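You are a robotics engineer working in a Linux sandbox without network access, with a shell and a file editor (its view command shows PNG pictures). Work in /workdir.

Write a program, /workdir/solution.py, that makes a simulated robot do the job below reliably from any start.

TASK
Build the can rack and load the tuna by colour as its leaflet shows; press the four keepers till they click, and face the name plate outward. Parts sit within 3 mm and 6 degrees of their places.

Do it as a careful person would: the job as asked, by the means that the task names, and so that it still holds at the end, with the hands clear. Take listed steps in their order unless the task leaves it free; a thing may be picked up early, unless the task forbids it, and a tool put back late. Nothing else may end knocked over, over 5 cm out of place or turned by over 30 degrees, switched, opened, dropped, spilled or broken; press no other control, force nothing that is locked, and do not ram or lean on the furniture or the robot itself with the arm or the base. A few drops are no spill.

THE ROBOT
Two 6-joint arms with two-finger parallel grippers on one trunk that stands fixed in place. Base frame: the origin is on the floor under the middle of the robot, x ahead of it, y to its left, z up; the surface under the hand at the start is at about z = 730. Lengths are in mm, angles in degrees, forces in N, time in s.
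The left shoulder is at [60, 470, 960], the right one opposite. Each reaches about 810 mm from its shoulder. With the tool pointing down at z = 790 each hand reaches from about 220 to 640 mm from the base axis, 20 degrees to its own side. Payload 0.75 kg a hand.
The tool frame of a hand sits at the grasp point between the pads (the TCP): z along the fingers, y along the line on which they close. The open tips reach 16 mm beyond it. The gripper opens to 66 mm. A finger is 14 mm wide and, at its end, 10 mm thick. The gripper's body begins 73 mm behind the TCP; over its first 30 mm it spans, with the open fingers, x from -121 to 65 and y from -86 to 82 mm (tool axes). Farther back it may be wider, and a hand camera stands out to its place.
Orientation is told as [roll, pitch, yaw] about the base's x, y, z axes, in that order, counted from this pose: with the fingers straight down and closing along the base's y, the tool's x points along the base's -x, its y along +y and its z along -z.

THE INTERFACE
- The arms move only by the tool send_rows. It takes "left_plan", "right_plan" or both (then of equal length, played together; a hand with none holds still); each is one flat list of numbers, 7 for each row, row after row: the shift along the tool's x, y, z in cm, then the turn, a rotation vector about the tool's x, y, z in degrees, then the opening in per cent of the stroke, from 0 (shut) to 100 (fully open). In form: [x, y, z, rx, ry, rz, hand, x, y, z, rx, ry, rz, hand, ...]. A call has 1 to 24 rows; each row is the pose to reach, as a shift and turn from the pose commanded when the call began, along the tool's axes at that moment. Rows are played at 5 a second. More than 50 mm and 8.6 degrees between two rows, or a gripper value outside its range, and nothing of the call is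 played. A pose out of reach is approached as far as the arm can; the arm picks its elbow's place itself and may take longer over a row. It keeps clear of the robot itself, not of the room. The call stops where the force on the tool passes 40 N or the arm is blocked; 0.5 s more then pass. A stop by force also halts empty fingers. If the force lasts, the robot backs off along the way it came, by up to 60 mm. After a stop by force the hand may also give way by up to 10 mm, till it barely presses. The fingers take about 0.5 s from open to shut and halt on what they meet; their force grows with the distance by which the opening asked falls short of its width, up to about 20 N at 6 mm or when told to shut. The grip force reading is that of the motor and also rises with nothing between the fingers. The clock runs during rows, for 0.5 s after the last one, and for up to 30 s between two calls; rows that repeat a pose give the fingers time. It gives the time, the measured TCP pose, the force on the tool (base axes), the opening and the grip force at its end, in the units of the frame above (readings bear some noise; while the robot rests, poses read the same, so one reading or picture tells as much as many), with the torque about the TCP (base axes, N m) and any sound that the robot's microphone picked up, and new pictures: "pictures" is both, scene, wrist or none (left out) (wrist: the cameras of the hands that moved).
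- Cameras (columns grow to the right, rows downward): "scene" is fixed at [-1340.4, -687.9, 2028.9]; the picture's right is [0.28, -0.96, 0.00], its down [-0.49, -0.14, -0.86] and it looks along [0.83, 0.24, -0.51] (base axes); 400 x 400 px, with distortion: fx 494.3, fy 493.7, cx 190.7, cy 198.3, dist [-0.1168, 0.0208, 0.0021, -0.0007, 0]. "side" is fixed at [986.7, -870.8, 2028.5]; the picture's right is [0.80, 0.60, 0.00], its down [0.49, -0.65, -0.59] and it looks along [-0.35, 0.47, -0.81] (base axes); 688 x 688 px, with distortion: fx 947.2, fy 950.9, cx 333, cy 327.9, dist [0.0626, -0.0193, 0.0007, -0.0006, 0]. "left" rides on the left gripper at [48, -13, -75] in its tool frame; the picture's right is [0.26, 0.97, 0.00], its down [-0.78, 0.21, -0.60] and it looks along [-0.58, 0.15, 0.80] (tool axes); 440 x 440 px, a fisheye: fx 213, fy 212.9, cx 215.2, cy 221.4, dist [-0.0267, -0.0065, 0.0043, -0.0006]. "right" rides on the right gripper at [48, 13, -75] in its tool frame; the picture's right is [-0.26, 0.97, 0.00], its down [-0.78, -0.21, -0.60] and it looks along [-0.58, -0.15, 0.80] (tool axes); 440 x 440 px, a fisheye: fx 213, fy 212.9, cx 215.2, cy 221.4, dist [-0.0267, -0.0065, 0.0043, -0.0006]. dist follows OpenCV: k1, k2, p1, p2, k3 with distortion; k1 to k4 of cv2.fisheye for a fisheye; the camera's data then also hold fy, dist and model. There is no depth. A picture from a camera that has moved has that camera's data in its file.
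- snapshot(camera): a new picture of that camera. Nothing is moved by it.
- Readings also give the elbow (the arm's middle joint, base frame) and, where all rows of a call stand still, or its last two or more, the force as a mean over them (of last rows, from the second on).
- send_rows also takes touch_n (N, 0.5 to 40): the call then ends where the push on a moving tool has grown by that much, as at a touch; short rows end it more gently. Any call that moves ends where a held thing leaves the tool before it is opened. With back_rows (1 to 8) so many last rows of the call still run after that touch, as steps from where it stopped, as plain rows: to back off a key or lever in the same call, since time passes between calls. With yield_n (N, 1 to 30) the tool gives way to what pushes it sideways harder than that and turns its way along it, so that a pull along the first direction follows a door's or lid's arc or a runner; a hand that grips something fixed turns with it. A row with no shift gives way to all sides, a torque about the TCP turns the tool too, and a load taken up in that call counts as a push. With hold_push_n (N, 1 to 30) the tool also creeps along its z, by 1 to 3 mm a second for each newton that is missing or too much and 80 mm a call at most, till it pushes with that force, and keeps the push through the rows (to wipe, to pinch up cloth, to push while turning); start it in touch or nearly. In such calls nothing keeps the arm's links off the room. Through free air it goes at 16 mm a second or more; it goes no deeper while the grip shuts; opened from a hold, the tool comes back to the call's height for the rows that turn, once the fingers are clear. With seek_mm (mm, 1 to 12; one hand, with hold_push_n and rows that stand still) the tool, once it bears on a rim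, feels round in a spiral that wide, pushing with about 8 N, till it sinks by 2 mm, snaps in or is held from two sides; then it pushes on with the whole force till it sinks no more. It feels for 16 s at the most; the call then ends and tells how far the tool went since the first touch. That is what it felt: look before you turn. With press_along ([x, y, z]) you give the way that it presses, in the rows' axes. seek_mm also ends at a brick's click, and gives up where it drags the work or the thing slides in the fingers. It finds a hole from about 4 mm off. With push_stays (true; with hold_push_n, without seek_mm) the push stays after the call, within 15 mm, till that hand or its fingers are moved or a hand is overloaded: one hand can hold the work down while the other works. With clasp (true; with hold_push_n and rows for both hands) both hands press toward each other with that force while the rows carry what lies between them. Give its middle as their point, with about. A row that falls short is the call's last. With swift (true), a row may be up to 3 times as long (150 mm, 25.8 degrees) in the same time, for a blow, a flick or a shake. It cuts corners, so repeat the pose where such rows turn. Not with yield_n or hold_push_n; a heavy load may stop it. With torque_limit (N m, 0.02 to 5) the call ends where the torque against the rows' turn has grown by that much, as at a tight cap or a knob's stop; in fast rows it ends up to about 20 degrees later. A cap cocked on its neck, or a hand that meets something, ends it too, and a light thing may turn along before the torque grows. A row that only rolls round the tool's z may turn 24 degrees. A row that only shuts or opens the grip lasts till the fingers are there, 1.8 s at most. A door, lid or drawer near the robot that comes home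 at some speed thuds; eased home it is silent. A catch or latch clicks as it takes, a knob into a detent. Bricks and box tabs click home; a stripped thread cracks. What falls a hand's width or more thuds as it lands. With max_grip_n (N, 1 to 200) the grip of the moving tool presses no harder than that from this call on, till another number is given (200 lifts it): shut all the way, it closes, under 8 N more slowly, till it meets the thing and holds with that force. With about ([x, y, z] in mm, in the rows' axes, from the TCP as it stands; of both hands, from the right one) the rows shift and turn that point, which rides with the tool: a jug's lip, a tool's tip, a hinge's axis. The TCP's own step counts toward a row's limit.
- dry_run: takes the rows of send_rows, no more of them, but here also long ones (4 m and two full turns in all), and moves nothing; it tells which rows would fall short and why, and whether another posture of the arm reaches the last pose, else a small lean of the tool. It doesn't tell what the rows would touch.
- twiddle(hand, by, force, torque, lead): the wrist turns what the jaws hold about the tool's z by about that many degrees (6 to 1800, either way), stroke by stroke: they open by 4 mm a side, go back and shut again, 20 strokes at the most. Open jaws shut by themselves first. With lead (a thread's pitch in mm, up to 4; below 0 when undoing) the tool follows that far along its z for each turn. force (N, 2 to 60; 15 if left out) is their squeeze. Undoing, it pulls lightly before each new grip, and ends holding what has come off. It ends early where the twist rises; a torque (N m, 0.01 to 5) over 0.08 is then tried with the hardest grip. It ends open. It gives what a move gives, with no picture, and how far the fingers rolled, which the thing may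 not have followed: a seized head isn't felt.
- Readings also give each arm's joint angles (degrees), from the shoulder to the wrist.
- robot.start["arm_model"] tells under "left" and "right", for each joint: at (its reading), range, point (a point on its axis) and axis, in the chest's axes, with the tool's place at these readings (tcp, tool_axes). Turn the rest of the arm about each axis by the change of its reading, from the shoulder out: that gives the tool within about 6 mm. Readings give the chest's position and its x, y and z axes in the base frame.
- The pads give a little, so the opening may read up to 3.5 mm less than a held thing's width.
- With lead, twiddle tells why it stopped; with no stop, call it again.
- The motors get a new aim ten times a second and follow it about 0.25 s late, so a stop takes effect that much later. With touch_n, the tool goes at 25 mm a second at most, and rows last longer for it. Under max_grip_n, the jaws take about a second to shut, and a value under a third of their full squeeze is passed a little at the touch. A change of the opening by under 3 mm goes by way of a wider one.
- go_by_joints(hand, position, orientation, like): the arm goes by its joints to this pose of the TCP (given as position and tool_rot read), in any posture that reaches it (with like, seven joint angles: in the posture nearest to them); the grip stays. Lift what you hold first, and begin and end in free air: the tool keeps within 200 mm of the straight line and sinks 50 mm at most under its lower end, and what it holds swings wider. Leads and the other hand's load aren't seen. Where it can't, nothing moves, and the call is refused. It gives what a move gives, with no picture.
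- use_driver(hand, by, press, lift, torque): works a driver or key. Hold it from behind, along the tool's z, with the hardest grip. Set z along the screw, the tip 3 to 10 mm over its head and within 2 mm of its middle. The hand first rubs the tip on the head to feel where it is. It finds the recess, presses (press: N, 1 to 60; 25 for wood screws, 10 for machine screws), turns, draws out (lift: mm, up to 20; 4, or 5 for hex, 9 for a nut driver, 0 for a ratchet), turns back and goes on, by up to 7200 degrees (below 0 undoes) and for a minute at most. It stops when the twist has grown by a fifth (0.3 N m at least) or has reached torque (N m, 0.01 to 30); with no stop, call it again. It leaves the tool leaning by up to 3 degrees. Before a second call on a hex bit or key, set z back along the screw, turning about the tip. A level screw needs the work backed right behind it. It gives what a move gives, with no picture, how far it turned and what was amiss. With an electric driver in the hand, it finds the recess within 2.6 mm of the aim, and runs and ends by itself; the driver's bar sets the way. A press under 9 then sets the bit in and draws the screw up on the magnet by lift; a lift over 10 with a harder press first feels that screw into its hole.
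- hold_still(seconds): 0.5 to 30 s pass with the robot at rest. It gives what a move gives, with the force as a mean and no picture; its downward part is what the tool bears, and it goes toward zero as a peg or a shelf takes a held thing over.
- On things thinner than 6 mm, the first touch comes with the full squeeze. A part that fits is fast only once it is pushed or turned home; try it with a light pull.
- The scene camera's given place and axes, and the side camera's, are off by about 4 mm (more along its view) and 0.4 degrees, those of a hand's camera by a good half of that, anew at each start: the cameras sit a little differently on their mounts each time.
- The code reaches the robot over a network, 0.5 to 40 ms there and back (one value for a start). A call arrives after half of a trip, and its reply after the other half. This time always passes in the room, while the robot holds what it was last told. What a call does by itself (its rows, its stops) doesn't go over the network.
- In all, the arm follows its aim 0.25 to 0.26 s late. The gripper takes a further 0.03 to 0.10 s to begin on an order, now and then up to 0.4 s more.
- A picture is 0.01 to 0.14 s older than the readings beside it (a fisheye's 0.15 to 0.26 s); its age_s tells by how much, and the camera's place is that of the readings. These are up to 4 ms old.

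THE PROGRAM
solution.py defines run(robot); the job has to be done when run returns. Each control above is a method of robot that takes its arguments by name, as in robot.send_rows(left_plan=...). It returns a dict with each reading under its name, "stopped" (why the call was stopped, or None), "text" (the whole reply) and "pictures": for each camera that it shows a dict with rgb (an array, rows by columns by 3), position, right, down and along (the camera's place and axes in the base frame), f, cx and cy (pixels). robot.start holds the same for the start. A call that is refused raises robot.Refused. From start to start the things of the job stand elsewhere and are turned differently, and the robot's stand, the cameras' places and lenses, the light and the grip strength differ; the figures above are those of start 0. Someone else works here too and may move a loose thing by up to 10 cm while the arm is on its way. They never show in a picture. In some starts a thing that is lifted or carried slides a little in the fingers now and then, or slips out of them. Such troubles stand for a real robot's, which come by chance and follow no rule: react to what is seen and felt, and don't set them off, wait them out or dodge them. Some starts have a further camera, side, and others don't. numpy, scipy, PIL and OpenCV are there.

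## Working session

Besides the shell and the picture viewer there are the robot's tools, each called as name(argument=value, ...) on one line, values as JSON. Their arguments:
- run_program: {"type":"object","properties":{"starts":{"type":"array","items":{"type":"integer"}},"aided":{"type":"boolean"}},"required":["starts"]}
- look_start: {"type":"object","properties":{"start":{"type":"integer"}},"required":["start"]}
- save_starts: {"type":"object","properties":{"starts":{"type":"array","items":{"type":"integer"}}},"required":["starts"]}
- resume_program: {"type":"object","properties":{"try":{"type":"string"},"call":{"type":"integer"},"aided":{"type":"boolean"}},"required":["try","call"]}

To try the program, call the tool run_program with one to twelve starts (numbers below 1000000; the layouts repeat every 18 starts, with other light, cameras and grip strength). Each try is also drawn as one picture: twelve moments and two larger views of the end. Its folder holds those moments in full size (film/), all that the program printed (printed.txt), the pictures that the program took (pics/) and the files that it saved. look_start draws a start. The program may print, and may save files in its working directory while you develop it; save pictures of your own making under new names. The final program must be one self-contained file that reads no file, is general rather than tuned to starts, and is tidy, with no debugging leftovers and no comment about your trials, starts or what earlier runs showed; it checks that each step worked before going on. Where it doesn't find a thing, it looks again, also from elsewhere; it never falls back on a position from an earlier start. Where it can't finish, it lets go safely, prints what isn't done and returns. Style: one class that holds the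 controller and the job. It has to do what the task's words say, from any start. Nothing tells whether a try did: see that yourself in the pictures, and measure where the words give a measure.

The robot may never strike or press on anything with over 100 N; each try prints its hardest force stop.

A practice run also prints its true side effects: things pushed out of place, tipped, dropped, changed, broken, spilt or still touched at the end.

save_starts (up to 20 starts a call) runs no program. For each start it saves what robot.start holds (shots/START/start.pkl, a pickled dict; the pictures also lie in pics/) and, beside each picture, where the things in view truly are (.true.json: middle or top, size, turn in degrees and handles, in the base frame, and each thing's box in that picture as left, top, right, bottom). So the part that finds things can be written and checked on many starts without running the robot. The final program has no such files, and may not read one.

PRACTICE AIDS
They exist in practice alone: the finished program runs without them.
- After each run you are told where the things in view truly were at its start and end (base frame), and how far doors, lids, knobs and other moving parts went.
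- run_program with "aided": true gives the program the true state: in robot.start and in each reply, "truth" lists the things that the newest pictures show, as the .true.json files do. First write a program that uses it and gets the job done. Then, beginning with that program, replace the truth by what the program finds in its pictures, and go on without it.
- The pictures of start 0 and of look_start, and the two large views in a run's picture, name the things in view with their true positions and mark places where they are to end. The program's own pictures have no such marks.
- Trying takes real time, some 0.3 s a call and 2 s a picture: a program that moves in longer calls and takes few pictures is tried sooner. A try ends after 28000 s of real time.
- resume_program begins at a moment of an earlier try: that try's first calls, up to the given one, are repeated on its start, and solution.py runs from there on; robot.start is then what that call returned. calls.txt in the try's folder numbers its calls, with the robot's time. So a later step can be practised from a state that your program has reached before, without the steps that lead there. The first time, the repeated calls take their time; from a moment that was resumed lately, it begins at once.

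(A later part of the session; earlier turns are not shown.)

```bash
cd /workdir; cat src/d_arm.py src/e_hand.py src/f_parts.py
```

```text
# ---------------------------------------------------------------- the arms

STIFFNESS = np.array([1.2, 3.9, 3.7, 0.9, 1.5, 0.2])  # N m per degree
PITCHES = np.array([False, True, True, False, True, False])


def tool_pose(reply, name):
    axes = Rotation.from_euler('xyz', reply[name + '_tool_rot'], degrees=True).as_matrix() @ DOWN
    return pose(reply[name + '_position'], axes)


def new_arm(start, name):
    model = start['arm_model'][name]
    shoulder, elbow, wrist, tcp = np.array([*(model['point'][k] for k in (1, 3, 5)), model['tcp']])
    lengths = np.linalg.norm([elbow - shoulder, wrist - elbow, tcp - wrist], axis=1)
    return Record(name=name, shoulder=shoulder + start['chest position'], lengths=lengths)


def chain(arm, q):
    """The tool's pose, the joints' origins and their axes.

    The angles are heading, upper arm from the vertical, elbow bend, forearm roll, wrist pitch and tool roll.
    """
    axes, frames = np.eye(3), []
    for pitches, c, s in zip(PITCHES, np.cos(np.radians(q)).tolist(), np.sin(np.radians(q)).tolist()):
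        axes = axes @ (((c, 0, s), (0, 1, 0), (-s, 0, c)) if pitches else ((c, -s, 0), (s, c, 0), (0, 0, 1)))
        frames.append(axes)
    frames = np.array(frames)
    elbow, wrist, tcp = arm.shoulder + np.cumsum(frames[(1, 2, 5), :, 2] * arm.lengths[:, None], axis=0)
    origins = np.array([arm.shoulder, arm.shoulder, elbow, wrist, wrist, wrist])
    return pose(tcp, axes), origins, np.where(PITCHES[:, None], frames[..., 1], frames[..., 2])


def jacobian(arm, q):
    """The step of the tool per degree of each joint."""
    tool, origins, directions = chain(arm, q)
    return np.vstack([np.radians(np.cross(directions, tool[:3, 3] - origins)).T, directions.T])


def angles(arm, tool):
    """The joint angles for a tool pose, or for an array of them; a pose out of reach gives a straight elbow."""
    upper, fore, hand = arm.lengths
    x, y, z = np.moveaxis(tool[..., :3, 3] - hand * tool[..., :3, 2] - arm.shoulder, -1, 0)
    bend = np.arccos(np.clip((x * x + y * y + z * z - upper ** 2 - fore ** 2) / (2 * upper * fore), -1, 1))
    lean = np.arctan2(np.hypot(x, y), z) - np.arctan2(fore * np.sin(bend), upper + fore * np.cos(bend))
    heading = np.arctan2(y, x)
    u, v, w = np.moveaxis(tool[..., :3, :3], (-2, -1), (0, 1))
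    u, v = u * np.cos(heading) + v * np.sin(heading), v * np.cos(heading) - u * np.sin(heading)
    u, w = u * np.cos(lean + bend) - w * np.sin(lean + bend), w * np.cos(lean + bend) + u * np.sin(lean + bend)
    wrist = np.arctan2(v[2], u[2]), np.arccos(np.clip(w[2], -1, 1)), np.arctan2(w[1], -w[0])
    return np.degrees(np.stack([heading, lean, bend, *wrist], axis=-1))


def margins(q):
    return np.minimum(q - (-130, -90, 5, -175, 2, -175), (130, 81, 164, 175, 125, 175) - q)


def usable(q):
    return margins(q).min() > 0


def strain(q, lenience=0.0):
    """0 for an easy posture, more near the joints' limits or a straight wrist, inf where too little is to spare."""
    spare = margins(q) - (8, 3, 8, 8, 8, 8)
    return np.where(spare.min(axis=-1) > -lenience, np.maximum(0, 1 - spare / (20, 5, 20, 20, 20, 20)).sum(axis=-1), np.inf)


def lag(arm, q):
    """How far its own weight drags each joint off its aim, and how far friction holds it back either way."""
    tool, origins, directions = chain(arm, q)
    elbow, wrist, tip = (np.cross(place - origins, directions)[:, 2] / 1000 for place in (origins[2], origins[4], tool[:3, 3]))
    sag = elbow * (0, 0.73, 0, 0, 0, 0) + wrist * (0, 0.2, 2.05, 0, 0, 0) + tip * (0, 1.71, 0, 2.35, 1.47, 0)
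    return sag, np.array([0.28, 0.07 + 0.59 * abs(sag[1]), 0.43, 0.13, 0.12, 0.32])


def give(arm, q, force, at):
    """How far each joint yields to a force (N) on this point."""
    _, origins, directions = chain(arm, q)
    return (np.cross(at - origins, force) * directions).sum(axis=1) / 1000 / STIFFNESS


def paced(arm, corners, speed):
    """Postures along straight lines between the corners, for rows of up to `speed` mm that ease in and out."""
    path = []
    for a, b in zip(corners, corners[1:]):
        steps = np.array([jacobian(arm, q) @ (b - a) for q in np.linspace(a, b, 5)])
        size = np.linalg.norm(steps.reshape(-1, 2, 3), axis=2) * (1, 5.2)
        weights = np.ones(int(size.max() / speed) + 2)
        weights[[0, -1]] = 0.5
        path += [a + (b - a) * share for share in np.cumsum(weights) / weights.sum()]
    return path


# ---------------------------------------------------------------- the hands (tool frame)

OPEN = 66.0
PAD, TIP = np.array([3.5, 0.0, 7.0]), 15.7  # the middle of the grip; how far the fingers reach
FINGER = (  # convex pieces, as x, depth behind the pad's face, z
    [(x, t, 14.5) for x in (-1.1, 8.5) for t in (0, 2.3)]
    + [(-17, 4, -30), (-17, 21, -30), (18, 4, -30), (18, 21, -30), (-27, 6, -57), (-27, 25, -57), (24, 6, -57), (24, 26, -57)],
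    [(x, t, z) for t in (5.5, 27) for x, z in ((19, -38), (29, -51), (31, -57), (29, -63), (24, -76), (-22, -76), (-27, -57))])


def finger(points, width, side):
    return (np.asarray(points, float) + (-0.3, width / 2, 1.2)) * (1, side, 1)


def stated_mount(reply, name):
    picture = reply['pictures'][name]
    axes = Rotation.from_matrix(np.array([picture[k] for k in ('right', 'down', 'along')]).T).as_matrix()
    return inv(tool_pose(reply, name)) @ pose(picture['position'], axes)


def finger_outline(width, far):
    """The dark edges that the fingers show to their own camera, from which finger `far` is the farther."""
    shape = new_shape('black')
    for side in (-1, 1):
        lines = [((-1.9, 0.2, 12.6), (-23.7, 6.2, -48), (1, 1, 0)), ((0.8, 0, 14.5), (6.6, 0, 14.5), (0, 1, -1)),
                 ((9, 3.2, 12.3), (15.8, 17, -21.1), (-1, -1, 0))]
        if side == far:
            lines += [((13, 7.1, -57.4), (19, 7.1, -57.4), (0, 0, -1)), ((8.3, 4.7, -33), (10.4, 5.8, -44), (1, 0, 0))]
        for a, b, bright in lines:
            add_line(shape, finger(a, width, side), finger(b, width, side), X - Z, X - Z, np.multiply(bright, (1, side, 1)))
    return add_block(shape, (0, 0, -200), (1, 1, -199))


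def hide_fingers(view, mount, width):
    """Take the hand's own fingers and rail out of the view's free pixels."""
    mask = np.zeros(view.free.shape, np.uint8)
    for piece, side in itertools.product(FINGER, (-1, 1)):
        corners = apply(inv(mount), finger(piece, width, side))
        shares = np.linspace(0, 1, 7)[:, None, None, None]
        pixels = project(view, corners[:, None] * shares + corners * (1 - shares)).reshape(-1, 2)
        cv2.fillConvexPoly(mask, cv2.convexHull(pixels.round().astype(np.int32)), 1)
    mask[int(view.centre[1] + 0.65 * view.focal[1]):] = 1
    view.free &= cv2.dilate(mask, np.ones((7, 7), np.uint8)) == 0


@functools.cache
def hand_shape(width):
    shape = new_shape('dark')
    for side in (-1, 1):
        add_solid(shape, finger(FINGER[0][:4] + FINGER[0][8:], width, side))
    for low, high in (((-27, -80, -105), (31, 80, -60)), ((-120, -26, -148), (24, 26, -97)), ((-38, -38, -235), (38, 38, -100))):
        add_block(shape, low, high)
    return shape


@functools.cache
def hand_balls(width):
    """Balls that fill the fingers at this opening, followed by those of the gripper's body."""
    balls = []
    for side, z in itertools.product((-1, 1), (13.3, 10, 6, 1, -5, -12, -20, -29, -39, -50, -62)):
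        inner, outer = 0.098 * (14.5 - z), min(2.3 + 0.414 * (14.5 - z), 27)
        back, front = -1.1 - 0.36 * min(14.5 - z, 72), 8.5 + 0.21 * (14.5 - z) + 6 * (z < -45)
        r = (outer - inner) / 2
        for x in np.linspace(back + 0.8 * r, front - 0.8 * r, 3):
            balls.append([*finger((x, inner + r, z), width, side), r])
    balls += [[x, y, -88, 21] for x in (-10, 14) for y in np.linspace(-66, 66, 7)]
    balls += [[54, y, -85, 16] for y in (-13, 13)] + [[-50, 0, -125, 20]]
    balls += [[x, y, z, 23] for x, z in ((-78, -120), (-94, -113), (-103, -130), (-82, -132)) for y in (-10, 10)]
    return np.array(balls + [[-5, 0, z, 40] for z in (-135, -170, -205)])


# ---------------------------------------------------------------- the parts of the kit

MAT = 12.0
GROOVE, SLOT = 12.0, 12.0  # depths
PANEL = (56, 6, 32)
LOW, HIGH = 42.0, 87.0  # a side's steps


def new_kind(name, shape, rests, **facts):
    """A sort of part. `rests` are its ways to lie, as a turn and the height of its origin; the first is on its stand."""
    kind = Record(
        name=name, shape=shape, rests=[pose(Z * height, turn(by)) for by, height in rests], count=1, stand=None,
        symmetries=[np.eye(4)], rolls=False, weight=0.15, centre=np.zeros(3), grasps=[],
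        least=60,  # pixels of edge that a picture has to show
        match=0.45, sure=0.55,  # the merit of a fit where the part is expected, and anywhere
        paint=0.6, doubt=(2.0, 1.5),  # the share in its colour; how unsure its height and tilt are at first
        label=None, colours={}, twins=[np.eye(4)],  # colours with the way that they face; poses with the same outline
        lift=25.0, entry=8.0, push=2.0,  # how far it has to rise off its stand and to sink into its place, and how hard
        long=None, ends=0 * X, skew=0)  # the corner of its foot that goes in first; its ends; how far aslant it may go in
    vars(kind).update(facts)
    kind.symmetries = np.array(kind.symmetries)
    rim = np.unique(np.vstack([shape.corners, shape.edges[::5, 0]]).round(), axis=0)
    kind.balls = np.column_stack([rim, np.zeros(len(rim))])[distinct(rim, 9, 90)]
    return kind


def add_grasps(kind, points, closing, approach, leans, width, short=0.0, dip=0.0):
    """Grips on the points, or so far short of them, leaning about the closing axis, as far as the hand fits.

    The hand is sent `dip` deeper than that, so that the tips touch the ground beside a thin part.
    """
    for point, lean, flip in itertools.product(points, leans, (1, -1)):
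        along = turn(closing * lean) @ approach
        axes = np.array([np.cross(flip * closing, along), flip * closing, along]).T
        tool = pose(point - axes @ (PAD + short * Z), axes)
        if room(moved(tool, hand_balls(width + 3)), [(kind.shape, np.eye(4))]) > 0:
            kind.grasps.append(Record(number=len(kind.grasps), tool=tool, width=width, dip=dip))


def rolls():
    return [pose(axes=turn(Y * roll), yaw=0) @ pose(yaw=yaw) for roll in range(0, 360, 15) for yaw in (0, 180)]


def plinth_kind():
    """Origin in the middle of its top; x points away from the name slot."""
    shape = add_block(new_shape('red'), (-94, -128, -20), (94, 128, 0))
    add_outline(shape, -94, 94, -128, 128, 1)
    add_outline(shape, -87.3, -82.2, -60.5, 60.5, -1)
    for y in (-112, 112):
        add_outline(shape, -74.35, 82.35, y - 7.5, y + 7.5, -1)
    return new_kind('plinth', shape, [(0 * Z, 20)], doubt=(0.5, 0.15), least=200)


def mat_kind():
    shape, rim = add_block(new_shape('green'), (-168, -408, -MAT), (168, 408, 0)), new_shape('')
    add_outline(shape, -168, 168, -408, 408, 1, 8)
    for side in (-1, 1):
        add_block(rim, (168 * side - 4, -412, -MAT), (168 * side + 4, 412, 0))
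        add_block(rim, (-172, 408 * side - 4, -MAT), (172, 408 * side + 4, 0))
    return new_kind('mat', shape, [], rim=rim, spots=np.mgrid[-150:151:15, -390:391:15, :1].reshape(3, -1).T)


def furniture():
    """The table, and the robot's own platform with the bases of its arms."""
    shape = add_block(new_shape(''), (150, -900, TABLE - 60), (1200, 900, TABLE))
    for y in (-470, 470):
        add_block(shape, (-40, y - 85, 840), (145, y + 85, 1010))
    return add_block(shape, (-240, -612, 768), (187, 612, 852))


def surroundings():
    """The pale table round the mat, and the leaflet that leans back behind it, in the mat's frame."""
    shape = new_shape('white')
    for x0, y0, x1, y1 in ((-400, -700, 500, -408), (-400, -408, -168, 408), (168, -408, 500, 408)):
        add_block(shape, (x0, y0, -MAT - 1), (x1, y1, -MAT))
    return add_solid(shape, [(x, y, z) for x, z in ((200, -MAT), (355, 260), (400, 260), (400, -MAT)) for y in (-185, 250)])


def side_kind():
    """Origin in the middle of its foot; x points to the high step."""
    shape, profile = new_shape('white'), [(-78, 0)]
    for hole, top in ((-39, LOW), (39, HIGH)):
        add_block(shape, (hole - 39, -6, 0), (hole + 39, 6, top - 12))
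        for a, b in ((-39, -29.5), (-18.5, 18.5), (29.5, 39)):
            add_block(shape, (hole + a, -6, top - 12), (hole + b, 6, top))
        add_circle(shape, np.array([hole, 0, top]), Z, 2.8, 12, 'hole')
        notch = ((-6.65, 0), (-5.5, 3), (-5.5, 12), (5.5, 12), (5.5, 3), (6.65, 0))
        profile += [(hole - 39, top), *((hole + n + x, top - z) for n in (-24, 24) for x, z in notch), (hole + 39, top)]
    points = np.array([(x, 0, z) for x, z in profile + [(78, 0)]], float)
    normals = unit(np.cross(np.roll(points, -1, 0) - points, Y))
    for a, b, before, normal in zip(points, np.roll(points, -1, 0), np.roll(normals, 1, 0), normals):
        for face in (-Y, Y):
            add_line(shape, a + 6 * face, b + 6 * face, normal, face)
        if np.cross(before, normal)[1] > 0.7:
            add_line(shape, a - 6 * Y, a + 6 * Y, before, normal)
    kind = new_kind('side', shape, [(0 * Z, 4), (X * 90, 6), (X * -90, 6)], count=2, weight=0.8, long=78 * X, ends=78 * X, push=4.0, entry=GROOVE,
                    centre=np.array([13.6, 0, 36]), stand=add_block(new_shape(''), (-52, -20, -4), (52, 20, 13)))
    add_grasps(kind, [(x, 0, z) for x, z in ((-63, 20), (-39, 30), (-12, 27), (14, 42), (14, 60), (39, 70), (62, 58))],
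               Y, -Z, range(-75, 76, 15), 12)
    for face in (Y, -Y):
        add_grasps(kind, [(-39, 0, LOW / 2)], Z, face, range(-45, 46, 15), LOW, 5.0)
    return kind


def rod_kind():
    shape = new_shape('black')
    add_drum(shape, -120, 120, 5)
    for y in range(-100, 101, 50):
        add_drum(shape, y - 3.5, y + 3.5, 8.7)
        add_tube(shape, y - 3.5, y + 3.5, 8.7, 4)
        for end in (-Y, Y):
            add_circle(shape, y * Y + 3.5 * end, end, 8.7, 24, 'rim')
    kind = new_kind('rod', shape, [(0 * Z, 17), (0 * Z, 8.7)], count=4, weight=0.6, ends=112 * Y, push=0.5, entry=12.0, lift=28.0, rolls=True, symmetries=rolls(),
                    stand=add_block(new_shape(''), (-25, -110, -17), (25, 110, -12)))
    add_grasps(kind, [25 * Y, 75 * Y], X, -Z, range(-60, 61, 20), 10)
    return kind


def keeper_kind():
    """Origin under the middle of its bar, where it bears on the side."""
    shape = new_shape('dark')
    add_box(shape, (-34, -6, 0), (34, 6, 11))
    add_box(shape, (-11, 6.2, -12), (11, 9.2, 11))
    add_box(shape, (-11, -9.2, -12), (11, -6.2, 11))
    kind = new_kind('keeper', shape, [(0 * Z, 12), (X * 90, 9.2), (X * 180, 11)], count=4, lift=28.0, doubt=(4.0, 6.0), paint=0.65, sure=0.55, entry=12.0, skew=8, push=3.0,
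                    symmetries=[np.eye(4), pose(yaw=180)])
    add_grasps(kind, [3 * Z], Y, -Z, range(0, 76, 15), 18.4)
    add_grasps(kind, [-6 * Z], Y, Z, range(0, 61, 15), 18.4)
    add_grasps(kind, [(25, 0, 5.5)], Y, -Z, range(-15, 106, 15), 12, 2.5)
    add_grasps(kind, [(25, 0, 5.5)], Z, -X, range(-90, 91, 15), 11, 3.0)
    tips = [pose(11 * Z, turn(by) @ DOWN) @ pose(yaw=yaw) @ pose((-PAD[0], 0, -TIP)) for yaw in (0, 90)
            for by in itertools.product((-30, -15, 0, 15, 30), (0, 15, 30), [0])]
    kind.presses = [Record(number=-1, tool=tool, width=0) for tool in tips]
    return kind


def plate_kind():
    """Origin in the middle of its foot; the name faces along -x."""
    shape = new_shape('white')
    add_box(shape, (-1.5, -60, 0), (1.5, 60, 36))
    panel = np.array([(-1.5, -PANEL[0], PANEL[1]), (-1.5, -PANEL[0], PANEL[2]), (-1.5, PANEL[0], PANEL[2]), (-1.5, PANEL[0], PANEL[1])])
    for a, b in zip(panel, np.roll(panel, -1, axis=0)):
        add_line(shape, a, b, -X, -X, unit(np.cross(X, b - a)))
    label = np.array([[(1.5 * face, y, z), face * X] for face in (-1, 1)
                      for y in (-53, -50, -47, -44, 44, 47, 50, 53) for z in range(10, 30, 3)])
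    kind = new_kind('plate', shape, [(0 * Z, 4), (Y * 90, 1.5), (Y * -90, 1.5)], centre=18 * Z, label=label, colours={'blue': -X, 'white': X}, twins=[np.eye(4), pose(yaw=180)], paint=0.3, long=60 * Y, ends=60 * Y, entry=SLOT,
                    stand=add_block(new_shape(''), (-14, -35, -4), (14, 35, 10)))
    add_grasps(kind, [(0, y, 26) for y in (-48, -25, 0, 25, 48)], X, -Z, range(-75, 76, 15), 3)
    for face in (X, -X):
        add_grasps(kind, [(0, y, 18) for y in (-30, 30)], Z, face, range(-30, 31, 15), 36, 9.0, 2.5)
    return kind


def can_kind():
    shape = new_shape('colour')
    add_drum(shape, -16.5, 16.5, 32.5)
    add_tube(shape, -11.5, 11.5, 31.8, 8)
    for end in (-Y, Y):
        add_circle(shape, 11.5 * end, end, 31.8, 64, 'band')
    label = np.array([[31.8 * out + y * Y, out] for out in (turn(Y * a) @ X for a in range(0, 360, 6)) for y in (-9, -3, 3, 9)])
    kind = new_kind('can', shape, [(0 * Z, 36.7), (0 * Z, 32.5), (X * 90, 16.5)], count=8, colours=dict.fromkeys(HUES, 0 * X), sure=0.75, skew=8, label=label, weight=1.0, lift=45.0, entry=22.0, push=0.5, rolls=True,
                    symmetries=rolls(), stand=add_block(new_shape(''), (-36, -31, -37), (36, 31, -22)))
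    add_grasps(kind, [11 * Z, 17 * Z, 23 * Z], Y, -Z, [0], 33)
    add_grasps(kind, [(0, 10, 18)], X, -Y, range(-30, 31, 15), 59.5)
    return kind


def leaflet():
    """The places to fill, step by step, in the plinth's frame."""
    places = [('side', None, (4, y, -GROOVE)) for y in (-112, 112)]
    steps = ((43, HIGH - GROOVE), (-35, LOW - GROOVE))
    places += [('rod', None, (x + notch, 0, z - 7)) for x, z in steps for notch in (24, -24)]
    places += [('keeper', None, (x, y, z)) for x, z in steps for y in (112, -112)]
    places += [('plate', None, (-84.3, 0, -SLOT))]
    for (x, z), colours in zip(steps, (('blue', 'yellow'), ('red', 'green'))):
        places += [('can', colours[y < 0], (x, y, z - 7 + 28.8)) for y in (25, 75, -25, -75)]
    places = [Record(number=number, name=name, colour=colour, local=pose(at), base=None, part=None) for number, (name, colour, at) in enumerate(places)]
    for place in places:
        if place.name == 'keeper':
            place.base = places[int(place.local[1, 3] > 0)]
    return places


def twist(kind, grip, tools):
    """What it costs that the weight of a part, gripped so, turns it between the fingers at these tool poses."""
    torque = np.cross(apply(inv(grip), kind.centre) - PAD, tools[..., 2, :3])
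    return kind.weight * np.abs(torque[..., 1]) / 25 + np.linalg.norm(torque, axis=-1) / 50


def unrolled(kind, at, like):
    """The pose `at`, for a round part rolled about its axis to be most like the other."""
    return at @ pose(axes=turn(Y * turn_vector(inv(at) @ like)[1])) if kind.rolls else at


def squared(held, grip):
    """A part's pose in the tool's frame once the shutting fingers have centred it and laid its faces to theirs."""
    closing, point = held[:3, :3] @ grip[:3, 1], apply(held @ grip, PAD)
    flat = pose(point * (1, 0, 1), turn(np.degrees(np.cross(closing, Y))))
    return flat @ pose(-point) @ held


def seating(kind, attempt):
    """Steps from over a place into it, in its frame. A long foot goes in by one corner and slides home."""
    aside = 0.8 * (attempt > 1) * turn(Z * 137 * attempt) @ X
    if kind.long is None:
        return [pose(aside + (kind.entry + 4) * Z), pose(aside)]
    corner = kind.long * (-1) ** attempt
    along = unit(corner)
    tilt = turn(np.cross(Z, along) * np.degrees(4 / np.linalg.norm(corner)))
    stages = ((-3, 4, tilt), (-3, -4, tilt), (2, -4.5, tilt), (1.5, -5.5, None), (0, -kind.entry, None))
    return [pose(corner + aside + slide * along + (kind.entry + height) * Z, axes) @ pose(-corner) for slide, height, axes in stages]


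def misfit(kind, at):
    """The shift and the turn by which a part at this pose, in its place's frame, is off."""
    nearest = max(at @ kind.symmetries, key=np.trace)
    return at[:3, 3], turn_vector(unrolled(kind, nearest, np.eye(4)))
```

```bash
cd /workdir; cat src/j1_belief.py src/j2_drive.py
```

```text
# ---------------------------------------------------------------- the job

JOINT_ERROR = (0.7, 0.7, 0.9, 2.0, 1.5, 1.3)  # one sigma of what the joints' readings hide
WOBBLE = np.repeat([0.7, 0.18], 3)  # of what is left at the tool, which changes with the posture
FIT_ERROR = np.repeat([0.2, 0.15], 3)
SLACKS = ((0.4, 0.6), (3, 6), (7, 20))
TOUR = [((-110, 0), 35, 0), ((-60, -280), 10, 0), ((-120, -430), 15, 0), ((100, -420), 15, 0), ((100, -210), 15, 0),
        ((100, 270), 15, 0), ((-80, 280), 10, 0)]  # spots of the mat, with the tilt and heading of the look
ROUND = [((x, y), tilt, heading) for tilt, heading in ((25, -40), (10, 0), (30, 40)) for y in (0, -240, -460, 240, 440) for x in (-100, 100)]


class Job:
    """Keeps one Kalman filter of the arms' hidden errors and the parts' poses, drives the arms, builds the rack.

    Arms and parts are bodies: each has a pose `local` to its `parent` and a `slot` in the covariance.
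    """

    def __init__(self, robot):
        self.robot = robot
        self.random = np.random.default_rng(0)
        self.cov = np.zeros((0, 0))
        self.kinds = {kind.name: kind for kind in (plinth_kind(), side_kind(), rod_kind(), can_kind(), keeper_kind(), plate_kind())}
        self.parts = []
        self.fixtures = [Record(shape=furniture(), parent=None, local=np.eye(4))]
        self.plinth = self.mat = None
        self.places = leaflet()
        self.sounds = []
        self.arms = [self.take_arm(name) for name in ('left', 'right')]

    # ------------------------------------------------------------ what is believed

    def allot(self, sigma):
        n = len(self.cov)
        self.cov = np.pad(self.cov, (0, 6))
        self.cov[n:, n:] = np.diag(np.square(sigma))
        return slice(n, n + 6)

    def take_arm(self, name):
        start = self.robot.start
        arm = new_arm(start, name)
        vars(arm).update(slot=self.allot(WOBBLE), joint_slot=self.allot(JOINT_ERROR), local=np.eye(4), offsets=np.zeros(6),
                         q=angles(arm, tool_pose(start, name)), way=np.zeros(6), trim=np.zeros(6), aim=None, in_step=False, readings=start[name + '_joint angles'],
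                         side=1 if name == 'left' else -1, grip=OPEN, width=start[name + '_width'], load=None,
                         mount=stated_mount(start, name), balance=np.ones(3, np.float32))
        self.calibrate(arm, start['pictures'][name])
        return arm

    def calibrate(self, arm, picture):
        """Correct the camera's place on the hand by where it sees the open fingers."""
        at = inv(arm.mount)
        root = spread(np.eye(4), (2.5, 2.5, 3.5), 0.2, at[:3, 3])
        fit = fit_shape(new_view(picture), finger_outline(arm.width, arm.side), at, root @ root.T)
        arm.calibrated = fit.share > 0.75
        if arm.calibrated:
            arm.mount = inv(fit.at)

    def hand_at(self, arm, q):
        """Where the tool truly is when the joints read q."""
        return chain(arm, q + arm.offsets)[0] @ arm.local

    def joints(self, arm, tool):
        return angles(arm, tool @ inv(arm.local)) - arm.offsets

    def where(self, body):
        if body is None:
            return np.eye(4)
        return self.hand_at(body, body.q) if body in self.arms else self.where(body.parent) @ body.local

    def sway(self, body, point):
        """The step of the body at this point for each unit of the filter's state."""
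        if body is None:
            return np.zeros((6, len(self.cov)))
        at = self.where(body)
        steps = self.sway(None if body in self.arms else body.parent, point)
        steps[:, body.slot] = spread(at, 1, 1, point)
        if body in self.arms:
            steps[:, body.joint_slot] = spread(pose(at[:3, 3]), 1, 1, point) @ jacobian(body, body.q + body.offsets)
        return steps

    def believe(self, part, parent, at, shift, angle, frame=None):
        """Begin anew with a part: it is at `at`, give or take so much along and about the frame's axes."""
        local = inv(self.where(parent)) @ at
        part.parent, part.local = parent, pose(local[:3, 3], turn(turn_vector(local)))
        self.cov[part.slot] = self.cov[:, part.slot] = 0
        self.loosen(part, shift, angle, frame)

    def loosen(self, part, shift, angle, frame=None):
        root = spread(np.eye(4) if frame is None else inv(self.where(part)) @ frame, shift, angle, np.zeros(3))
        self.cov[part.slot, part.slot] += root @ root.T

    def add_part(self, kind, at, shift, angle):
        part = Record(slot=self.allot(np.zeros(6)), kind=kind, shape=kind.shape, colour=None, place=None, share=0.0, misses=0, failures=0, tried=[], inspected=False, lost=False, handled=False)
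        self.believe(part, None, at, shift, angle, pose(at[:3, 3]))
        self.parts.append(part)
        return part

    def things(self, *skipped):
        """Shape and pose of all that is known to stand or lie about."""
        return [(body.shape, self.where(body)) for body in self.fixtures + self.parts if body not in skipped and body.parent not in self.arms]

    def picture(self, arm):
        view = new_view(self.robot.snapshot(camera=arm.name)['pictures'][arm.name])
        hide_fingers(view, arm.mount, arm.width)
        if self.mat:
            spots = apply(inv(self.camera(arm)) @ self.where(self.mat), self.mat.kind.spots)
            rows, cols = cells(view, project(view, spots))
            rgb = view.rgb[rows, cols][view.free[rows, cols] & ~hidden(spots, self.screens(arm, self.mat))] + 1
            if len(rgb) > 40:
                greener = rgb[np.argsort(rgb[:, 1] / rgb[:, 0])][int(0.5 * len(rgb)):int(0.85 * len(rgb))]
                arm.balance = MAT_RGB / np.median(greener, axis=0)
        view.arm, view.rgb = arm, view.rgb * arm.balance
        return view

    def camera(self, arm):
        return self.where(arm) @ arm.mount

    def screens(self, arm, part):
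        """What may hide the part from this arm's camera, in the camera's frame."""
        other, back = self.other(arm), inv(self.camera(arm))
        things = self.things(part) + [(hand_shape(round(other.width)), self.where(other))]
        things += [(hand.load.shape, self.where(hand.load)) for hand in self.arms if hand.load not in (None, part)]
        return [(shape, back @ at) for shape, at in things]

    def other(self, arm):
        return self.arms[arm is self.arms[0]]

    def match(self, view, part):
        """Fit the part where it is expected."""
        camera, at = self.camera(view.arm), self.where(part)
        slope = np.kron(np.eye(2), camera[:3, :3].T) @ (self.sway(part, at[:3, 3]) - self.sway(view.arm, at[:3, 3]))
        expected, at = slope @ self.cov @ slope.T + np.diag(FIT_ERROR ** 2), inv(camera) @ at
        fit = fit_shape(view, part.shape, at, expected, self.screens(view.arm, part))
        vars(fit).update(step=gap(fit.at, at), slope=slope, expected=expected, state=self.cov)
        if part.kind.grasps and np.linalg.norm(fit.step[:3]) > 15 and self.taken(part.kind, camera @ fit.at, part):
            fit.merit = 0.0
        return fit

    def observe(self, view, part, slacks=((0, 0),)):
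        """Find the part and learn from that. None: it is out of view; False: it isn't there.

        While its fit is poor, each of the slacks (mm, degrees) is tried by which it may have slid, in the fingers or where it lies.
        """
        before, fits = self.cov, []
        for shift, angle in slacks:
            self.cov = before.copy()
            if part.parent in self.arms:
                grip = self.where(part.parent) @ pose(PAD)
                self.loosen(part, np.multiply(shift, (1, 0.2, 1)), np.multiply(angle, (0.2, 1, 0.2)), grip)
            else:
                self.loosen(part, np.multiply(shift, (1, 1, 0.5)), np.multiply(angle, (0.3, 0.3, 0.4)), pose(self.where(part)[:3, 3]))
            fits.append(self.match(view, part))
            fits[-1].merit -= 0.07 * (len(fits) - 1) + (fits[-1].seen < part.kind.least)
            if fits[0].seen < part.kind.least or fits[-1].merit > part.kind.sure + 0.1:
                break
        fit = max(fits, key=lambda fit: fit.merit)
        if fit.merit < part.kind.match:
            self.cov = fits[0].state
            return None if fits[0].seen < part.kind.least else False
        gain = fit.state @ fit.slope.T @ np.linalg.inv(fit.expected)
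        step, cov = gain @ fit.step, fit.state - gain @ (fit.expected - fit.cov) @ gain.T
        self.cov, part.share = (cov + cov.T) / 2, fit.share
        for body in self.arms + self.parts:
            body.local = body.local @ pose(step[body.slot][:3], turn(step[body.slot][3:]))
        for arm in self.arms:
            arm.offsets = arm.offsets + step[arm.joint_slot]
        return True

    # ------------------------------------------------------------ driving the arms

    def read(self, reply):
        """Take in a call's readings; a hand that has moved has a new wobble."""
        self.clicks += any(line.startswith('heard') and ('snap' in line or 'click' in line) for line in reply['text'].splitlines())
        for arm in self.arms:
            q = angles(arm, tool_pose(reply, arm.name))
            moved_by = np.abs(q - arm.q).max()
            if moved_by > 0.3:
                kept = 0.9 * np.exp(-moved_by / 40)
                arm.local = nudged(np.eye(4), kept * gap(arm.local, np.eye(4)))
                self.cov[arm.slot] *= kept
                self.cov[:, arm.slot] *= kept
                self.cov[arm.slot, arm.slot] += np.diag(WOBBLE ** 2) * (1 - kept ** 2)
            arm.q, arm.width = q, reply[arm.name + '_width']

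    def aim_for(self, arm, q, push):
        """What to command so that the joints read q while the tool pushes with this force."""
        sag, play = lag(arm, q)
        tool = chain(arm, q)[0]
        if arm.load:
            sag = sag + give(arm, q, -arm.load.kind.weight * Z, apply(tool @ arm.load.local, arm.load.kind.centre))
        return chain(arm, q - sag + arm.way * play + arm.trim + give(arm, q, push, apply(tool, PAD)))[0]

    def synchronise(self, arm):
        """Rows count from the pose last commanded, which is unknown at the start and after a stop."""
        arm.way = np.zeros(6)
        arm.aim = self.aim_for(arm, arm.q, 0 * Z)
        told = Rotation.from_matrix(arm.aim[:3, :3] @ DOWN).as_euler('xyz', degrees=True)
        self.read(self.robot.go_by_joints(hand=arm.name, position=arm.aim[:3, 3].tolist(), orientation=told.tolist()))

    def play(self, arm, aims):
        """Send tool poses as rows, long steps in parts; False if a call was stopped."""
        aims = [aim for a, b in zip([arm.aim, *aims], aims) for aim in between(a, b, 48, 8.3)]
        for first in range(0, len(aims), 24):
            batch = aims[first:first + 24]
            steps, arm.aim = [inv(arm.aim) @ aim for aim in batch], batch[-1]
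            rows = [float(x) for step in steps for x in (*step[:3, 3] / 10, *turn_vector(step), 100 * arm.grip / OPEN)]
            reply = self.robot.send_rows(**{arm.name + '_plan': rows})
            self.read(reply)
            dropped = arm.load and arm.grip == 0 and arm.width < 0.4 * arm.load.width
            if dropped:
                self.lose(arm)
            if reply['stopped']:
                self.synchronise(arm)
            if reply['stopped'] or dropped:
                return False
        return True

    def drive(self, arm, path, pushes=None):
        """Go through these readings of the joints, allowing for sag and friction. Free moves trim that allowance."""
        if not all(usable(q) for q in path) or np.abs(np.diff([arm.q, *path], axis=0)).max() > 40:
            return False
        if arm.aim is None:
            self.synchronise(arm)
        before = now = arm.q
        aims = []
        for q, push in zip(path, np.zeros((len(path), 3)) if pushes is None else pushes):
            moving = np.abs(q - now) > 0.04
            arm.way, now = np.where(moving, np.sign(q - now), arm.way), np.where(moving, q, now)
            aims.append(self.aim_for(arm, q, push))
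        if not self.play(arm, aims + aims[-1:]):
            return False
        if pushes is None:
            followed = (arm.q - before) * arm.way > 0.1
            arm.trim += followed * np.clip(path[-1] - arm.q, -0.5, 0.5) * (0.15, 0.25, 0.25, 0.1, 0.1, 0.1)
        return True

    def glide(self, arm, tool, speed=12.0):
        """Take the tool to this pose on a straight line, by `speed` mm a row."""
        return self.drive(arm, [self.joints(arm, stop) for stop in between(self.where(arm), tool, speed, speed / 3)])

    def set_grip(self, arm, width):
        arm.grip = min(width, OPEN)
        if arm.aim is None:
            self.synchronise(arm)
        self.play(arm, [arm.aim] * 2)

    def balls(self, arm, q, width):
        """Balls that fill the hand and the forearm."""
        tool, origins, _ = chain(arm, q + arm.offsets)
        forearm = np.column_stack([origins[2] + np.outer(np.arange(6) / 5, origins[4] - origins[2]), np.full(6, 42)])
        return np.vstack([moved(tool @ arm.local, hand_balls(round(width))), forearm])

    def laden_balls(self, arm, q):
        balls = self.balls(arm, q, arm.width)
        return np.vstack([balls, moved(self.hand_at(arm, q) @ arm.load.local, arm.load.kind.balls)]) if arm.load else balls

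    def route(self, arm, goal):
        """Corners of a free way through joint space, or None."""
        things, other = self.things(), self.laden_balls(self.other(arm), self.other(arm).q)

        def space(q):
            balls = self.laden_balls(arm, q)
            return min(room(balls, things), 0.6 * apart(balls, other))

        def free(corners):
            path = paced(arm, corners, 18)
            gone = 14.0 * np.arange(len(path))
            needed = np.minimum(22, np.minimum(ends[0] + 0.15 * gone, ends[1] + 0.15 * gone[::-1]) - 3)
            return all(strain(q) < np.inf for q in corners[1:-1]) and all(space(path[k]) > needed[k] for k in self.random.permutation(len(path)))

        ends, up = (space(arm.q), space(goal)), np.array([0, -1, 0.3, 0, 0, 0])
        vias = [[]] + [via for by in (6, 12, 20, 32) for via in (
            [(arm.q + goal) / 2 + by * up], [arm.q + by * up], [goal + by * up], [arm.q + by * up, goal + by * up])]
        vias += [[q + 15 * up + self.random.normal(size=6) * (12, 10, 15, 15, 15, 15) for q in (arm.q, goal)] for _ in range(60)]
        return next((corners for corners in ([arm.q, *via, goal] for via in vias) if free(corners)), None)

    def travel(self, arm, tool, park_other=True):
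        """Take the tool to this pose through free air."""
        goal, other = self.joints(arm, tool), self.other(arm)
        if not usable(goal):
            return False
        if park_other and apart(self.laden_balls(arm, goal), self.laden_balls(other, other.q)) < 90:
            self.park(other)
        corners = self.route(arm, goal)
        if corners is None and park_other and self.park(other):
            corners = self.route(arm, goal)
        return corners is not None and self.drive(arm, paced(arm, corners, 31))

    def park(self, arm):
        tool = pose((400, 400 * arm.side, 1010), DOWN)
        return np.abs(self.joints(arm, tool) - arm.q).max() < 5 or self.travel(arm, tool, False)

    def settle(self, arm, tool, within, there=False):
        """Go to the pose, unless nearly `there`, and again while the fingertips rest farther than this from it."""
        for attempt in range(3):
            if (attempt or there) and np.linalg.norm(apply(self.where(arm), PAD) - apply(tool, PAD)) < within:
                break
            if not self.glide(arm, tool):
                return False
        return True
```

```bash
cd /workdir; cat src/j3_find.py src/j4_plan.py
```

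```text
    # ------------------------------------------------------------ finding the parts

    def viewpoint(self, arm, target, distance, sight):
        """Cost and tool pose for a look at the target, as nearly along `sight` as the arm allows."""
        options = []
        for tilt, heading, roll in itertools.product(range(0, 61, 10), range(-80, 81, 20), range(-180, 180, 30)):
            axes = turn(Z * heading) @ turn(-Y * tilt) @ DOWN
            off = np.degrees(np.arccos(min(1, axes[:, 2] @ sight)))
            if off < 45 and (tilt or not heading):
                tool = pose(target - distance * axes[:, 2], axes @ turn(Z * roll) @ turn(Y * 12)) @ pose(-arm.mount[:3, 3])
                q = self.joints(arm, tool)
                options.append((off + 10 * strain(q) + 0.06 * np.abs(q - arm.q).max(), q, tool))
        things = self.things()
        options.sort(key=lambda option: option[0])
        return next(((cost, tool) for cost, q, tool in options
                     if cost < np.inf and room(self.balls(arm, q, OPEN), things) > 25), (np.inf, None))

    def look_at(self, target, distance, tilt=20, heading=0, arms=None):
        """A view of the target by the empty hand that gets there best, or None."""
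        sight = turn(Z * heading) @ turn(-Y * tilt) @ -Z
        options = [(*self.viewpoint(arm, target, distance, sight), arm) for arm in arms or self.arms if not arm.load]
        for cost, tool, arm in sorted(options, key=lambda option: option[0] - 0.02 * option[2].side * target[1]):
            arm.grip = OPEN
            if tool is not None and self.travel(arm, tool):
                return self.picture(arm)
        return None

    def floor(self, places, anywhere=True):
        """The height of the ground at these places; nan where no part is looked for, on the mat or anywhere near it."""
        if self.mat is None:
            return np.full(len(places), TABLE + MAT)
        places = np.column_stack([places[:, :2], np.full(len(places), TABLE)])
        on_mat = apply(inv(self.where(self.mat)), places)[:, :2]
        x, y = (np.abs(on_mat) - self.mat.shape.corners[-1, :2]).T
        beside = anywhere & (x < np.where(on_mat[:, 0] < 0, 30, 90)) & (y < 170)
        heights = np.where(np.maximum(x, y) < 0, TABLE + MAT, np.where(beside, TABLE, np.nan))
        if self.plinth in self.parts:
            inside = np.abs(apply(inv(self.where(self.plinth)), places)[:, :2]) < self.plinth.shape.corners[-1, :2]
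            heights[inside.all(axis=1)] += 20 if anywhere else np.nan
        return heights

    def taken(self, kind, at, itself=None):
        """Whether a part there would lie inside one that is known."""
        others = [part for part in self.parts if part not in (self.mat, itself) and not part.lost]
        things, middle = [(part.shape, self.where(part)) for part in others], apply(at, kind.shape.middle)
        twins = [apply(self.where(part), kind.shape.middle) for part in others if part.kind is kind]
        return (room(moved(at, kind.balls), things) < -5 or room(np.array([[*middle, 0]]), things) < 1
                or any(np.linalg.norm(twin - middle) < 20 for twin in twins))

    def candidates(self, view, kind, way, doubt):
        """Fits, best first, of parts of this kind that the view shows whole: 'standing', 'lying' any way or 'tumbled'."""
        camera, screens, fits = self.camera(view.arm), self.screens(view.arm, None), []
        root = np.kron(np.eye(2), camera[:3, :3].T) * np.r_[4, 4, doubt[0], doubt[1], doubt[1], 150 / kind.shape.radius]
        if kind.shape.look == 'dark':
            view = masked(view, [(self.mat.kind.rim, inv(camera) @ self.where(self.mat))])
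        unknown = masked(view, [(part.shape, inv(camera) @ self.where(part)) for part in self.parts if part.kind.grasps and not part.lost])
        floor, tumbled = functools.partial(self.floor, anywhere=way != 'standing'), way == 'tumbled'
        for rest in {'standing': kind.rests[:1], 'lying': kind.rests, 'tumbled': kind.rests[bool(kind.stand):]}[way]:
            for rough, twin in itertools.product(sweep(unknown, kind.shape, rest, camera, floor, 2 * kind.count + 8, tumbled), kind.twins):
                rough, at = rough @ twin, inv(camera) @ rough @ twin
                if self.taken(kind, rough) or in_view(view, kind.shape, at, screens) < 0.55:
                    continue
                stand = [(kind.stand, at)] if kind.stand and rest is kind.rests[0] else []
                fit = fit_shape(view, kind.shape, at, root @ root.T, screens + stand)
                if fit.seen < kind.least or fit.paint < kind.paint or fit.weakest < 0.3 or (kind.name == 'rod' and not fit.whole):
                    continue
                fit.colour = label_colour(view, kind, fit.at, screens + stand) if kind.colours else None
                fit.at, fit.stands = camera @ fit.at, bool(stand)
                if not tumbled:
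                    fit.at = pose((*fit.at[:2, 3], rough[2, 3]), turn(Z * yaw_of(fit.at[:3, :3] @ rough[:3, :3].T)) @ rough[:3, :3])
                if fit.merit > kind.sure + 0.07 * tumbled + 0.2 * (fit.colour == 'white') and (fit.colour or not kind.colours):
                    fits.append(fit)
        return sorted(fits, key=lambda fit: -fit.merit - 0.3 * fit.weakest)

    def discover(self, view, kind, way):
        """Add the parts of this kind that the view shows and that are not known yet."""
        found, doubt = [], (10, 7) if way == 'tumbled' else kind.doubt
        for fit in self.candidates(view, kind, 'lying' if way == 'standing' and not kind.stand else way, doubt):
            if not self.taken(kind, fit.at) and len(found) < kind.count:
                part = self.add_part(kind, fit.at, (8, 8, doubt[0]), (doubt[1], doubt[1], 4))
                part.colour = fit.colour
                if fit.stands:
                    self.fixtures.append(Record(shape=kind.stand, parent=part, local=np.eye(4)))
                if self.observe(view, part):
                    found.append(part)
                else:
                    self.forget(part)
        return found + self.discover(view, kind, way) if found and self.lacking([kind.name]) else found

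    def forget(self, part):
        self.parts = [other for other in self.parts if other is not part]
        self.fixtures = [fixture for fixture in self.fixtures if fixture.parent is not part]

    def recognise(self, view):
        """Learn from all known things in the view; a loose part that is missed twice running is forgotten."""
        for part in list(self.parts):
            seen = self.observe(view, part) if part.parent not in self.arms else None
            at = inv(self.camera(view.arm)) @ self.where(part)
            plain = seen is False and in_view(view, part.shape, at, self.screens(view.arm, part)) > 0.8 and np.linalg.norm(at[:3, 3]) < 340
            part.misses = 0 if seen else part.misses + plain
            if part.misses >= 2 and not (part.place or part.lost or part.parent in self.arms) and part not in (self.plinth, self.mat):
                self.forget(part)

    def find_plinth(self, near):
        kind = self.kinds['plinth']
        if self.plinth:
            self.parts.remove(self.plinth)
        for x, y in ((0, 0), (-60, 0), (60, 0), (0, -120), (0, 120), (0, -240), (0, 240), (-120, 0)):
            view = self.look_at(np.array([near[0] + x, near[1] + y, TABLE + MAT]), 300, 10)
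            for fit in self.candidates(view, kind, 'lying', (10, 3))[:1] if view else []:
                if self.plinth is None:
                    self.plinth = self.add_part(kind, fit.at, 0, 0)
                else:
                    self.parts.insert(0, self.plinth)
                self.believe(self.plinth, None, fit.at, (15, 15, 0.5), (0.15, 0.15, 4), pose(fit.at[:3, 3]))
                if self.observe(view, self.plinth):
                    return view
                self.parts.remove(self.plinth)
        return None

    def lay_mat(self, view):
        """The mat lies across the table, somewhere under the plinth."""
        self.mat = self.add_part(mat_kind(), pose((*self.where(self.plinth)[:2, 3], TABLE + MAT)), (35, 20, 0.5), (0.1, 0.1, 1.5))
        self.fixtures.append(Record(shape=surroundings(), parent=self.mat, local=np.eye(4)))
        self.observe(view, self.mat)

    def lacking(self, names):
        return [self.kinds[name] for name in names if sum(part.kind.name == name for part in self.parts) < self.kinds[name].count]

    def look_over(self, spot, tilt, heading, kinds, way):
        """Look at a spot of the mat for parts of these kinds."""
        view = self.look_at(apply(self.where(self.mat), (*spot, 0)), 280, tilt, heading)
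        if view:
            self.recognise(view)
            for kind in kinds:
                self.discover(view, kind, way)

    def inspect(self, part):
        """Find a loose part anew from close by, however it lies now; failing that, look round its place."""
        kind, target = part.kind, apply(self.where(part), part.shape.middle)
        looks = [(110 + 1.4 * kind.shape.radius, 30, 0), (280, 10, 0)] + [(280, 30, -50), (280, 30, 50), (380, 10, 0)] * part.lost
        self.leave_stand(part)
        for number, (distance, tilt, heading) in enumerate(looks):
            view = self.look_at(target, distance, tilt, heading)
            if view:
                self.forget(part)
                self.recognise(view)
                found = self.discover(view, kind, 'lying')
                found = found or self.discover(view, kind, 'tumbled') if part.lost and part.handled and number < 4 else found
                found = [new for new in found if kind.name != 'can' or new.colour == part.colour]
                for new in sorted(found, key=lambda new: np.linalg.norm(apply(self.where(new), kind.shape.middle) - target))[:1]:
                    if part.lost or np.linalg.norm(apply(self.where(new), kind.shape.middle) - target) < 25:
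                        vars(new).update(tried=part.tried, handled=part.handled, inspected=not (part.lost and number),
                                         failures=part.failures + (number and not part.lost))
                        return
        self.forget(part)

    def leave_stand(self, part):
        for fixture in self.fixtures:
            if fixture.parent is part:
                fixture.parent, fixture.local = self.mat, inv(self.where(self.mat)) @ self.where(part)

    def check(self, arm, part, *marks):
        """Take a picture and learn from it, first where the marks are. Whether the part was seen."""
        view = self.picture(arm)
        for mark in marks:
            self.loosen(mark, (0.15, 0.15, 0), 0.1 if mark.place else (0, 0, 0.03))
            mark.misses = (mark.misses + 1) * (self.observe(view, mark) is False)
        return self.observe(view, part, SLACKS)

    # ------------------------------------------------------------ choosing grasps

    def stations(self, arm, part, at, grasps, skew, lenience=0.0):
        """For each grasp, the cheapest way for the arm to hold the part at `at`, or in a pose like it.

        The tool may be turned by up to `skew` degrees away from the shoulder where that is needed to reach.
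        """
        kind, things, skews = part.kind, self.things(part), np.arange(0, skew + 1, 2)
        exact = at @ kind.symmetries @ np.array([grasp.tool for grasp in grasps])[:, None]
        outward = unit(np.cross(Z, np.einsum('...ji,...j', exact[..., :3, :3], exact[..., :3, 3] - arm.shoulder)))
        tools = exact[:, :, None] @ pose(PAD) @ turns(outward[:, :, None] * skews[:, None]) @ pose(-PAD)
        qs = self.joints(arm, np.stack([tools, tools @ pose(-45 * Z), pose(kind.lift * Z) @ tools], axis=-3))
        costs = strain(qs[..., 0, :], lenience) + 0.6 * skews + 1 + tools[..., 2, 2] + 0.002 * np.abs(qs[..., 0, :] - arm.q).max(axis=-1)
        costs[(tools[..., 2, 2] > -0.15) | np.isinf(strain(qs, lenience + 2).sum(axis=-1)) | (np.ptp(qs, axis=-2).max(axis=-1) > 40)] = np.inf
        costs += 3 * part.failures
        found = []
        for grasp, tool, q, cost in zip(grasps, tools, qs, costs):
            cost, options = cost + twist(kind, grasp.tool, tool), []
            for n in np.argsort(cost.min(axis=1))[:10]:
                k = n, cost[n].argmin()
                if cost[k] + 1.2 >= min([option.cost for option in options], default=np.inf):
                    break
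                for play in (22, 15, 10, 6):
                    balls = [self.balls(arm, stop, grasp.width + play) for stop in (*q[k], q[k][:2].mean(axis=0))]
                    space = room(np.vstack(balls), things, 12)
                    if space > 3 or space < play / -2:
                        break
                if space > 0.5 - lenience / 2:
                    options.append(Record(cost=cost[k] + 4 / (max(space, 0) + 1) + 6 / play, arm=arm, part=part, grasp=grasp,
                                          symmetry=kind.symmetries[n], play=play, tool=inv(at) @ tool[k]))
            found += sorted(options, key=lambda option: option.cost)[:1]
        return found

    def meeting(self, kind, giver, given, taken, things):
        """The cheapest way to pass a part from the giver's grasp to the other hand's in the air; or None."""
        taker, grips = self.other(giver), kind.symmetries @ taken.tool
        lines = (given.tool - grips)[:, :3] @ (0, 0, -200, 1) * giver.side
        wide = np.linalg.norm(lines, axis=1)
        if wide.max() < 220:
            return None
        level = turns(unit(np.cross(lines, Y)) * np.degrees(np.arccos(unit(lines)[:, 1:2].clip(-1, 1))))
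        ats = turns(np.outer(range(0, 360, 30), Y))[:, None] @ level
        ats[..., :3, 3] = (min(self.where(self.plinth)[0, 3] - 70, 470), 0, 950) - (ats @ grips @ (*PAD, 1))[..., :3]
        costs, qs = np.where(wide < 220, np.inf, (400 - wide) / 150), []
        for arm, tools, grasp in ((giver, ats @ given.tool, given), (taker, ats @ grips, taken)):
            near, far = self.joints(arm, np.array([tools, tools @ pose(-55 * Z)]))
            costs = costs + (strain(near) + strain(far)) / 2 + twist(kind, grasp.tool, tools)
            costs[np.abs(near - far).max(axis=-1) > 35] = np.inf
            qs.append(near)
        costs += 0.002 * np.abs(qs[0] - giver.q).max(axis=-1)
        held, best = moved(given.tool, hand_balls(round(given.width + 12))), Record(cost=np.inf)
        for n in np.argsort(costs.min(axis=0)):
            k = costs[:, n].argmin(), n
            if costs[k] + 2.4 >= best.cost:
                break
            space = min(apart(held, moved(grips[n] @ pose(-back * Z), hand_balls(round(taken.width + 16)))) for back in (0, 20))
            cost = costs[k] + 2 + 12 / (space + 1) if space > 4 else np.inf
            if cost < best.cost:
                balls = [self.balls(giver, qs[0][k], OPEN), self.balls(taker, qs[1][k], OPEN), moved(ats[k], kind.balls)]
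                if room(np.vstack(balls), things) > 20:
                    best = Record(cost=cost, arm=taker, grasp=taken, symmetry=kind.symmetries[n], play=16, tool=grips[n], at=ats[k])
        return best if best.cost < np.inf else None

    def plan(self, parts, place):
        """The cheapest chain of steps that takes one of the parts to the place: the hold, passes, the setting down."""
        part, kind, goal = parts[0], parts[0].kind, self.goal(place)
        if part.parent in self.arms:
            starts = [Record(cost=0.0, arm=part.parent, part=part, grasp=Record(tool=inv(part.local), width=part.width))]
            for end in self.stations(part.parent, part, goal, [starts[0].grasp], kind.skew, 3.0):
                return [starts[0], end]
        else:
            starts = [start for part in parts for arm in self.arms for start in self.stations(arm, part, self.where(part), kind.grasps, 16)]
        ends = [end for arm in self.arms for end in self.stations(arm, part, goal, kind.grasps, kind.skew)]
        things, passes = self.things(), {}

        def passing(arm, given, taken):
            key = arm.name, id(given), id(taken)
            if key not in passes:
                passes[key] = self.meeting(kind, arm, given, taken, things)
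            return passes[key]

        def total(chain):
            return sum(step.cost for step in chain) if chain and all(chain) else np.inf

        pairs = sorted(itertools.product(starts, ends), key=total)
        best = next(([a, b] for a, b in pairs if a.arm is b.arm and a.grasp is b.grasp), None)
        for a, b in pairs:
            if a.arm is not b.arm and a.cost + b.cost + 4 < total(best):
                best = min(best, [a, passing(a.arm, a.grasp, b.grasp), b], key=total)
        for a, b in [] if best else [(a, b) for a, b in pairs if a.arm is b.arm][:150]:
            for grasp in kind.grasps if a.cost + b.cost + 9 < total(best) else ():
                there = passing(a.arm, a.grasp, grasp)
                best = min(best, there and [a, there, passing(there.arm, grasp, b.grasp), b], key=total)
        return best
```

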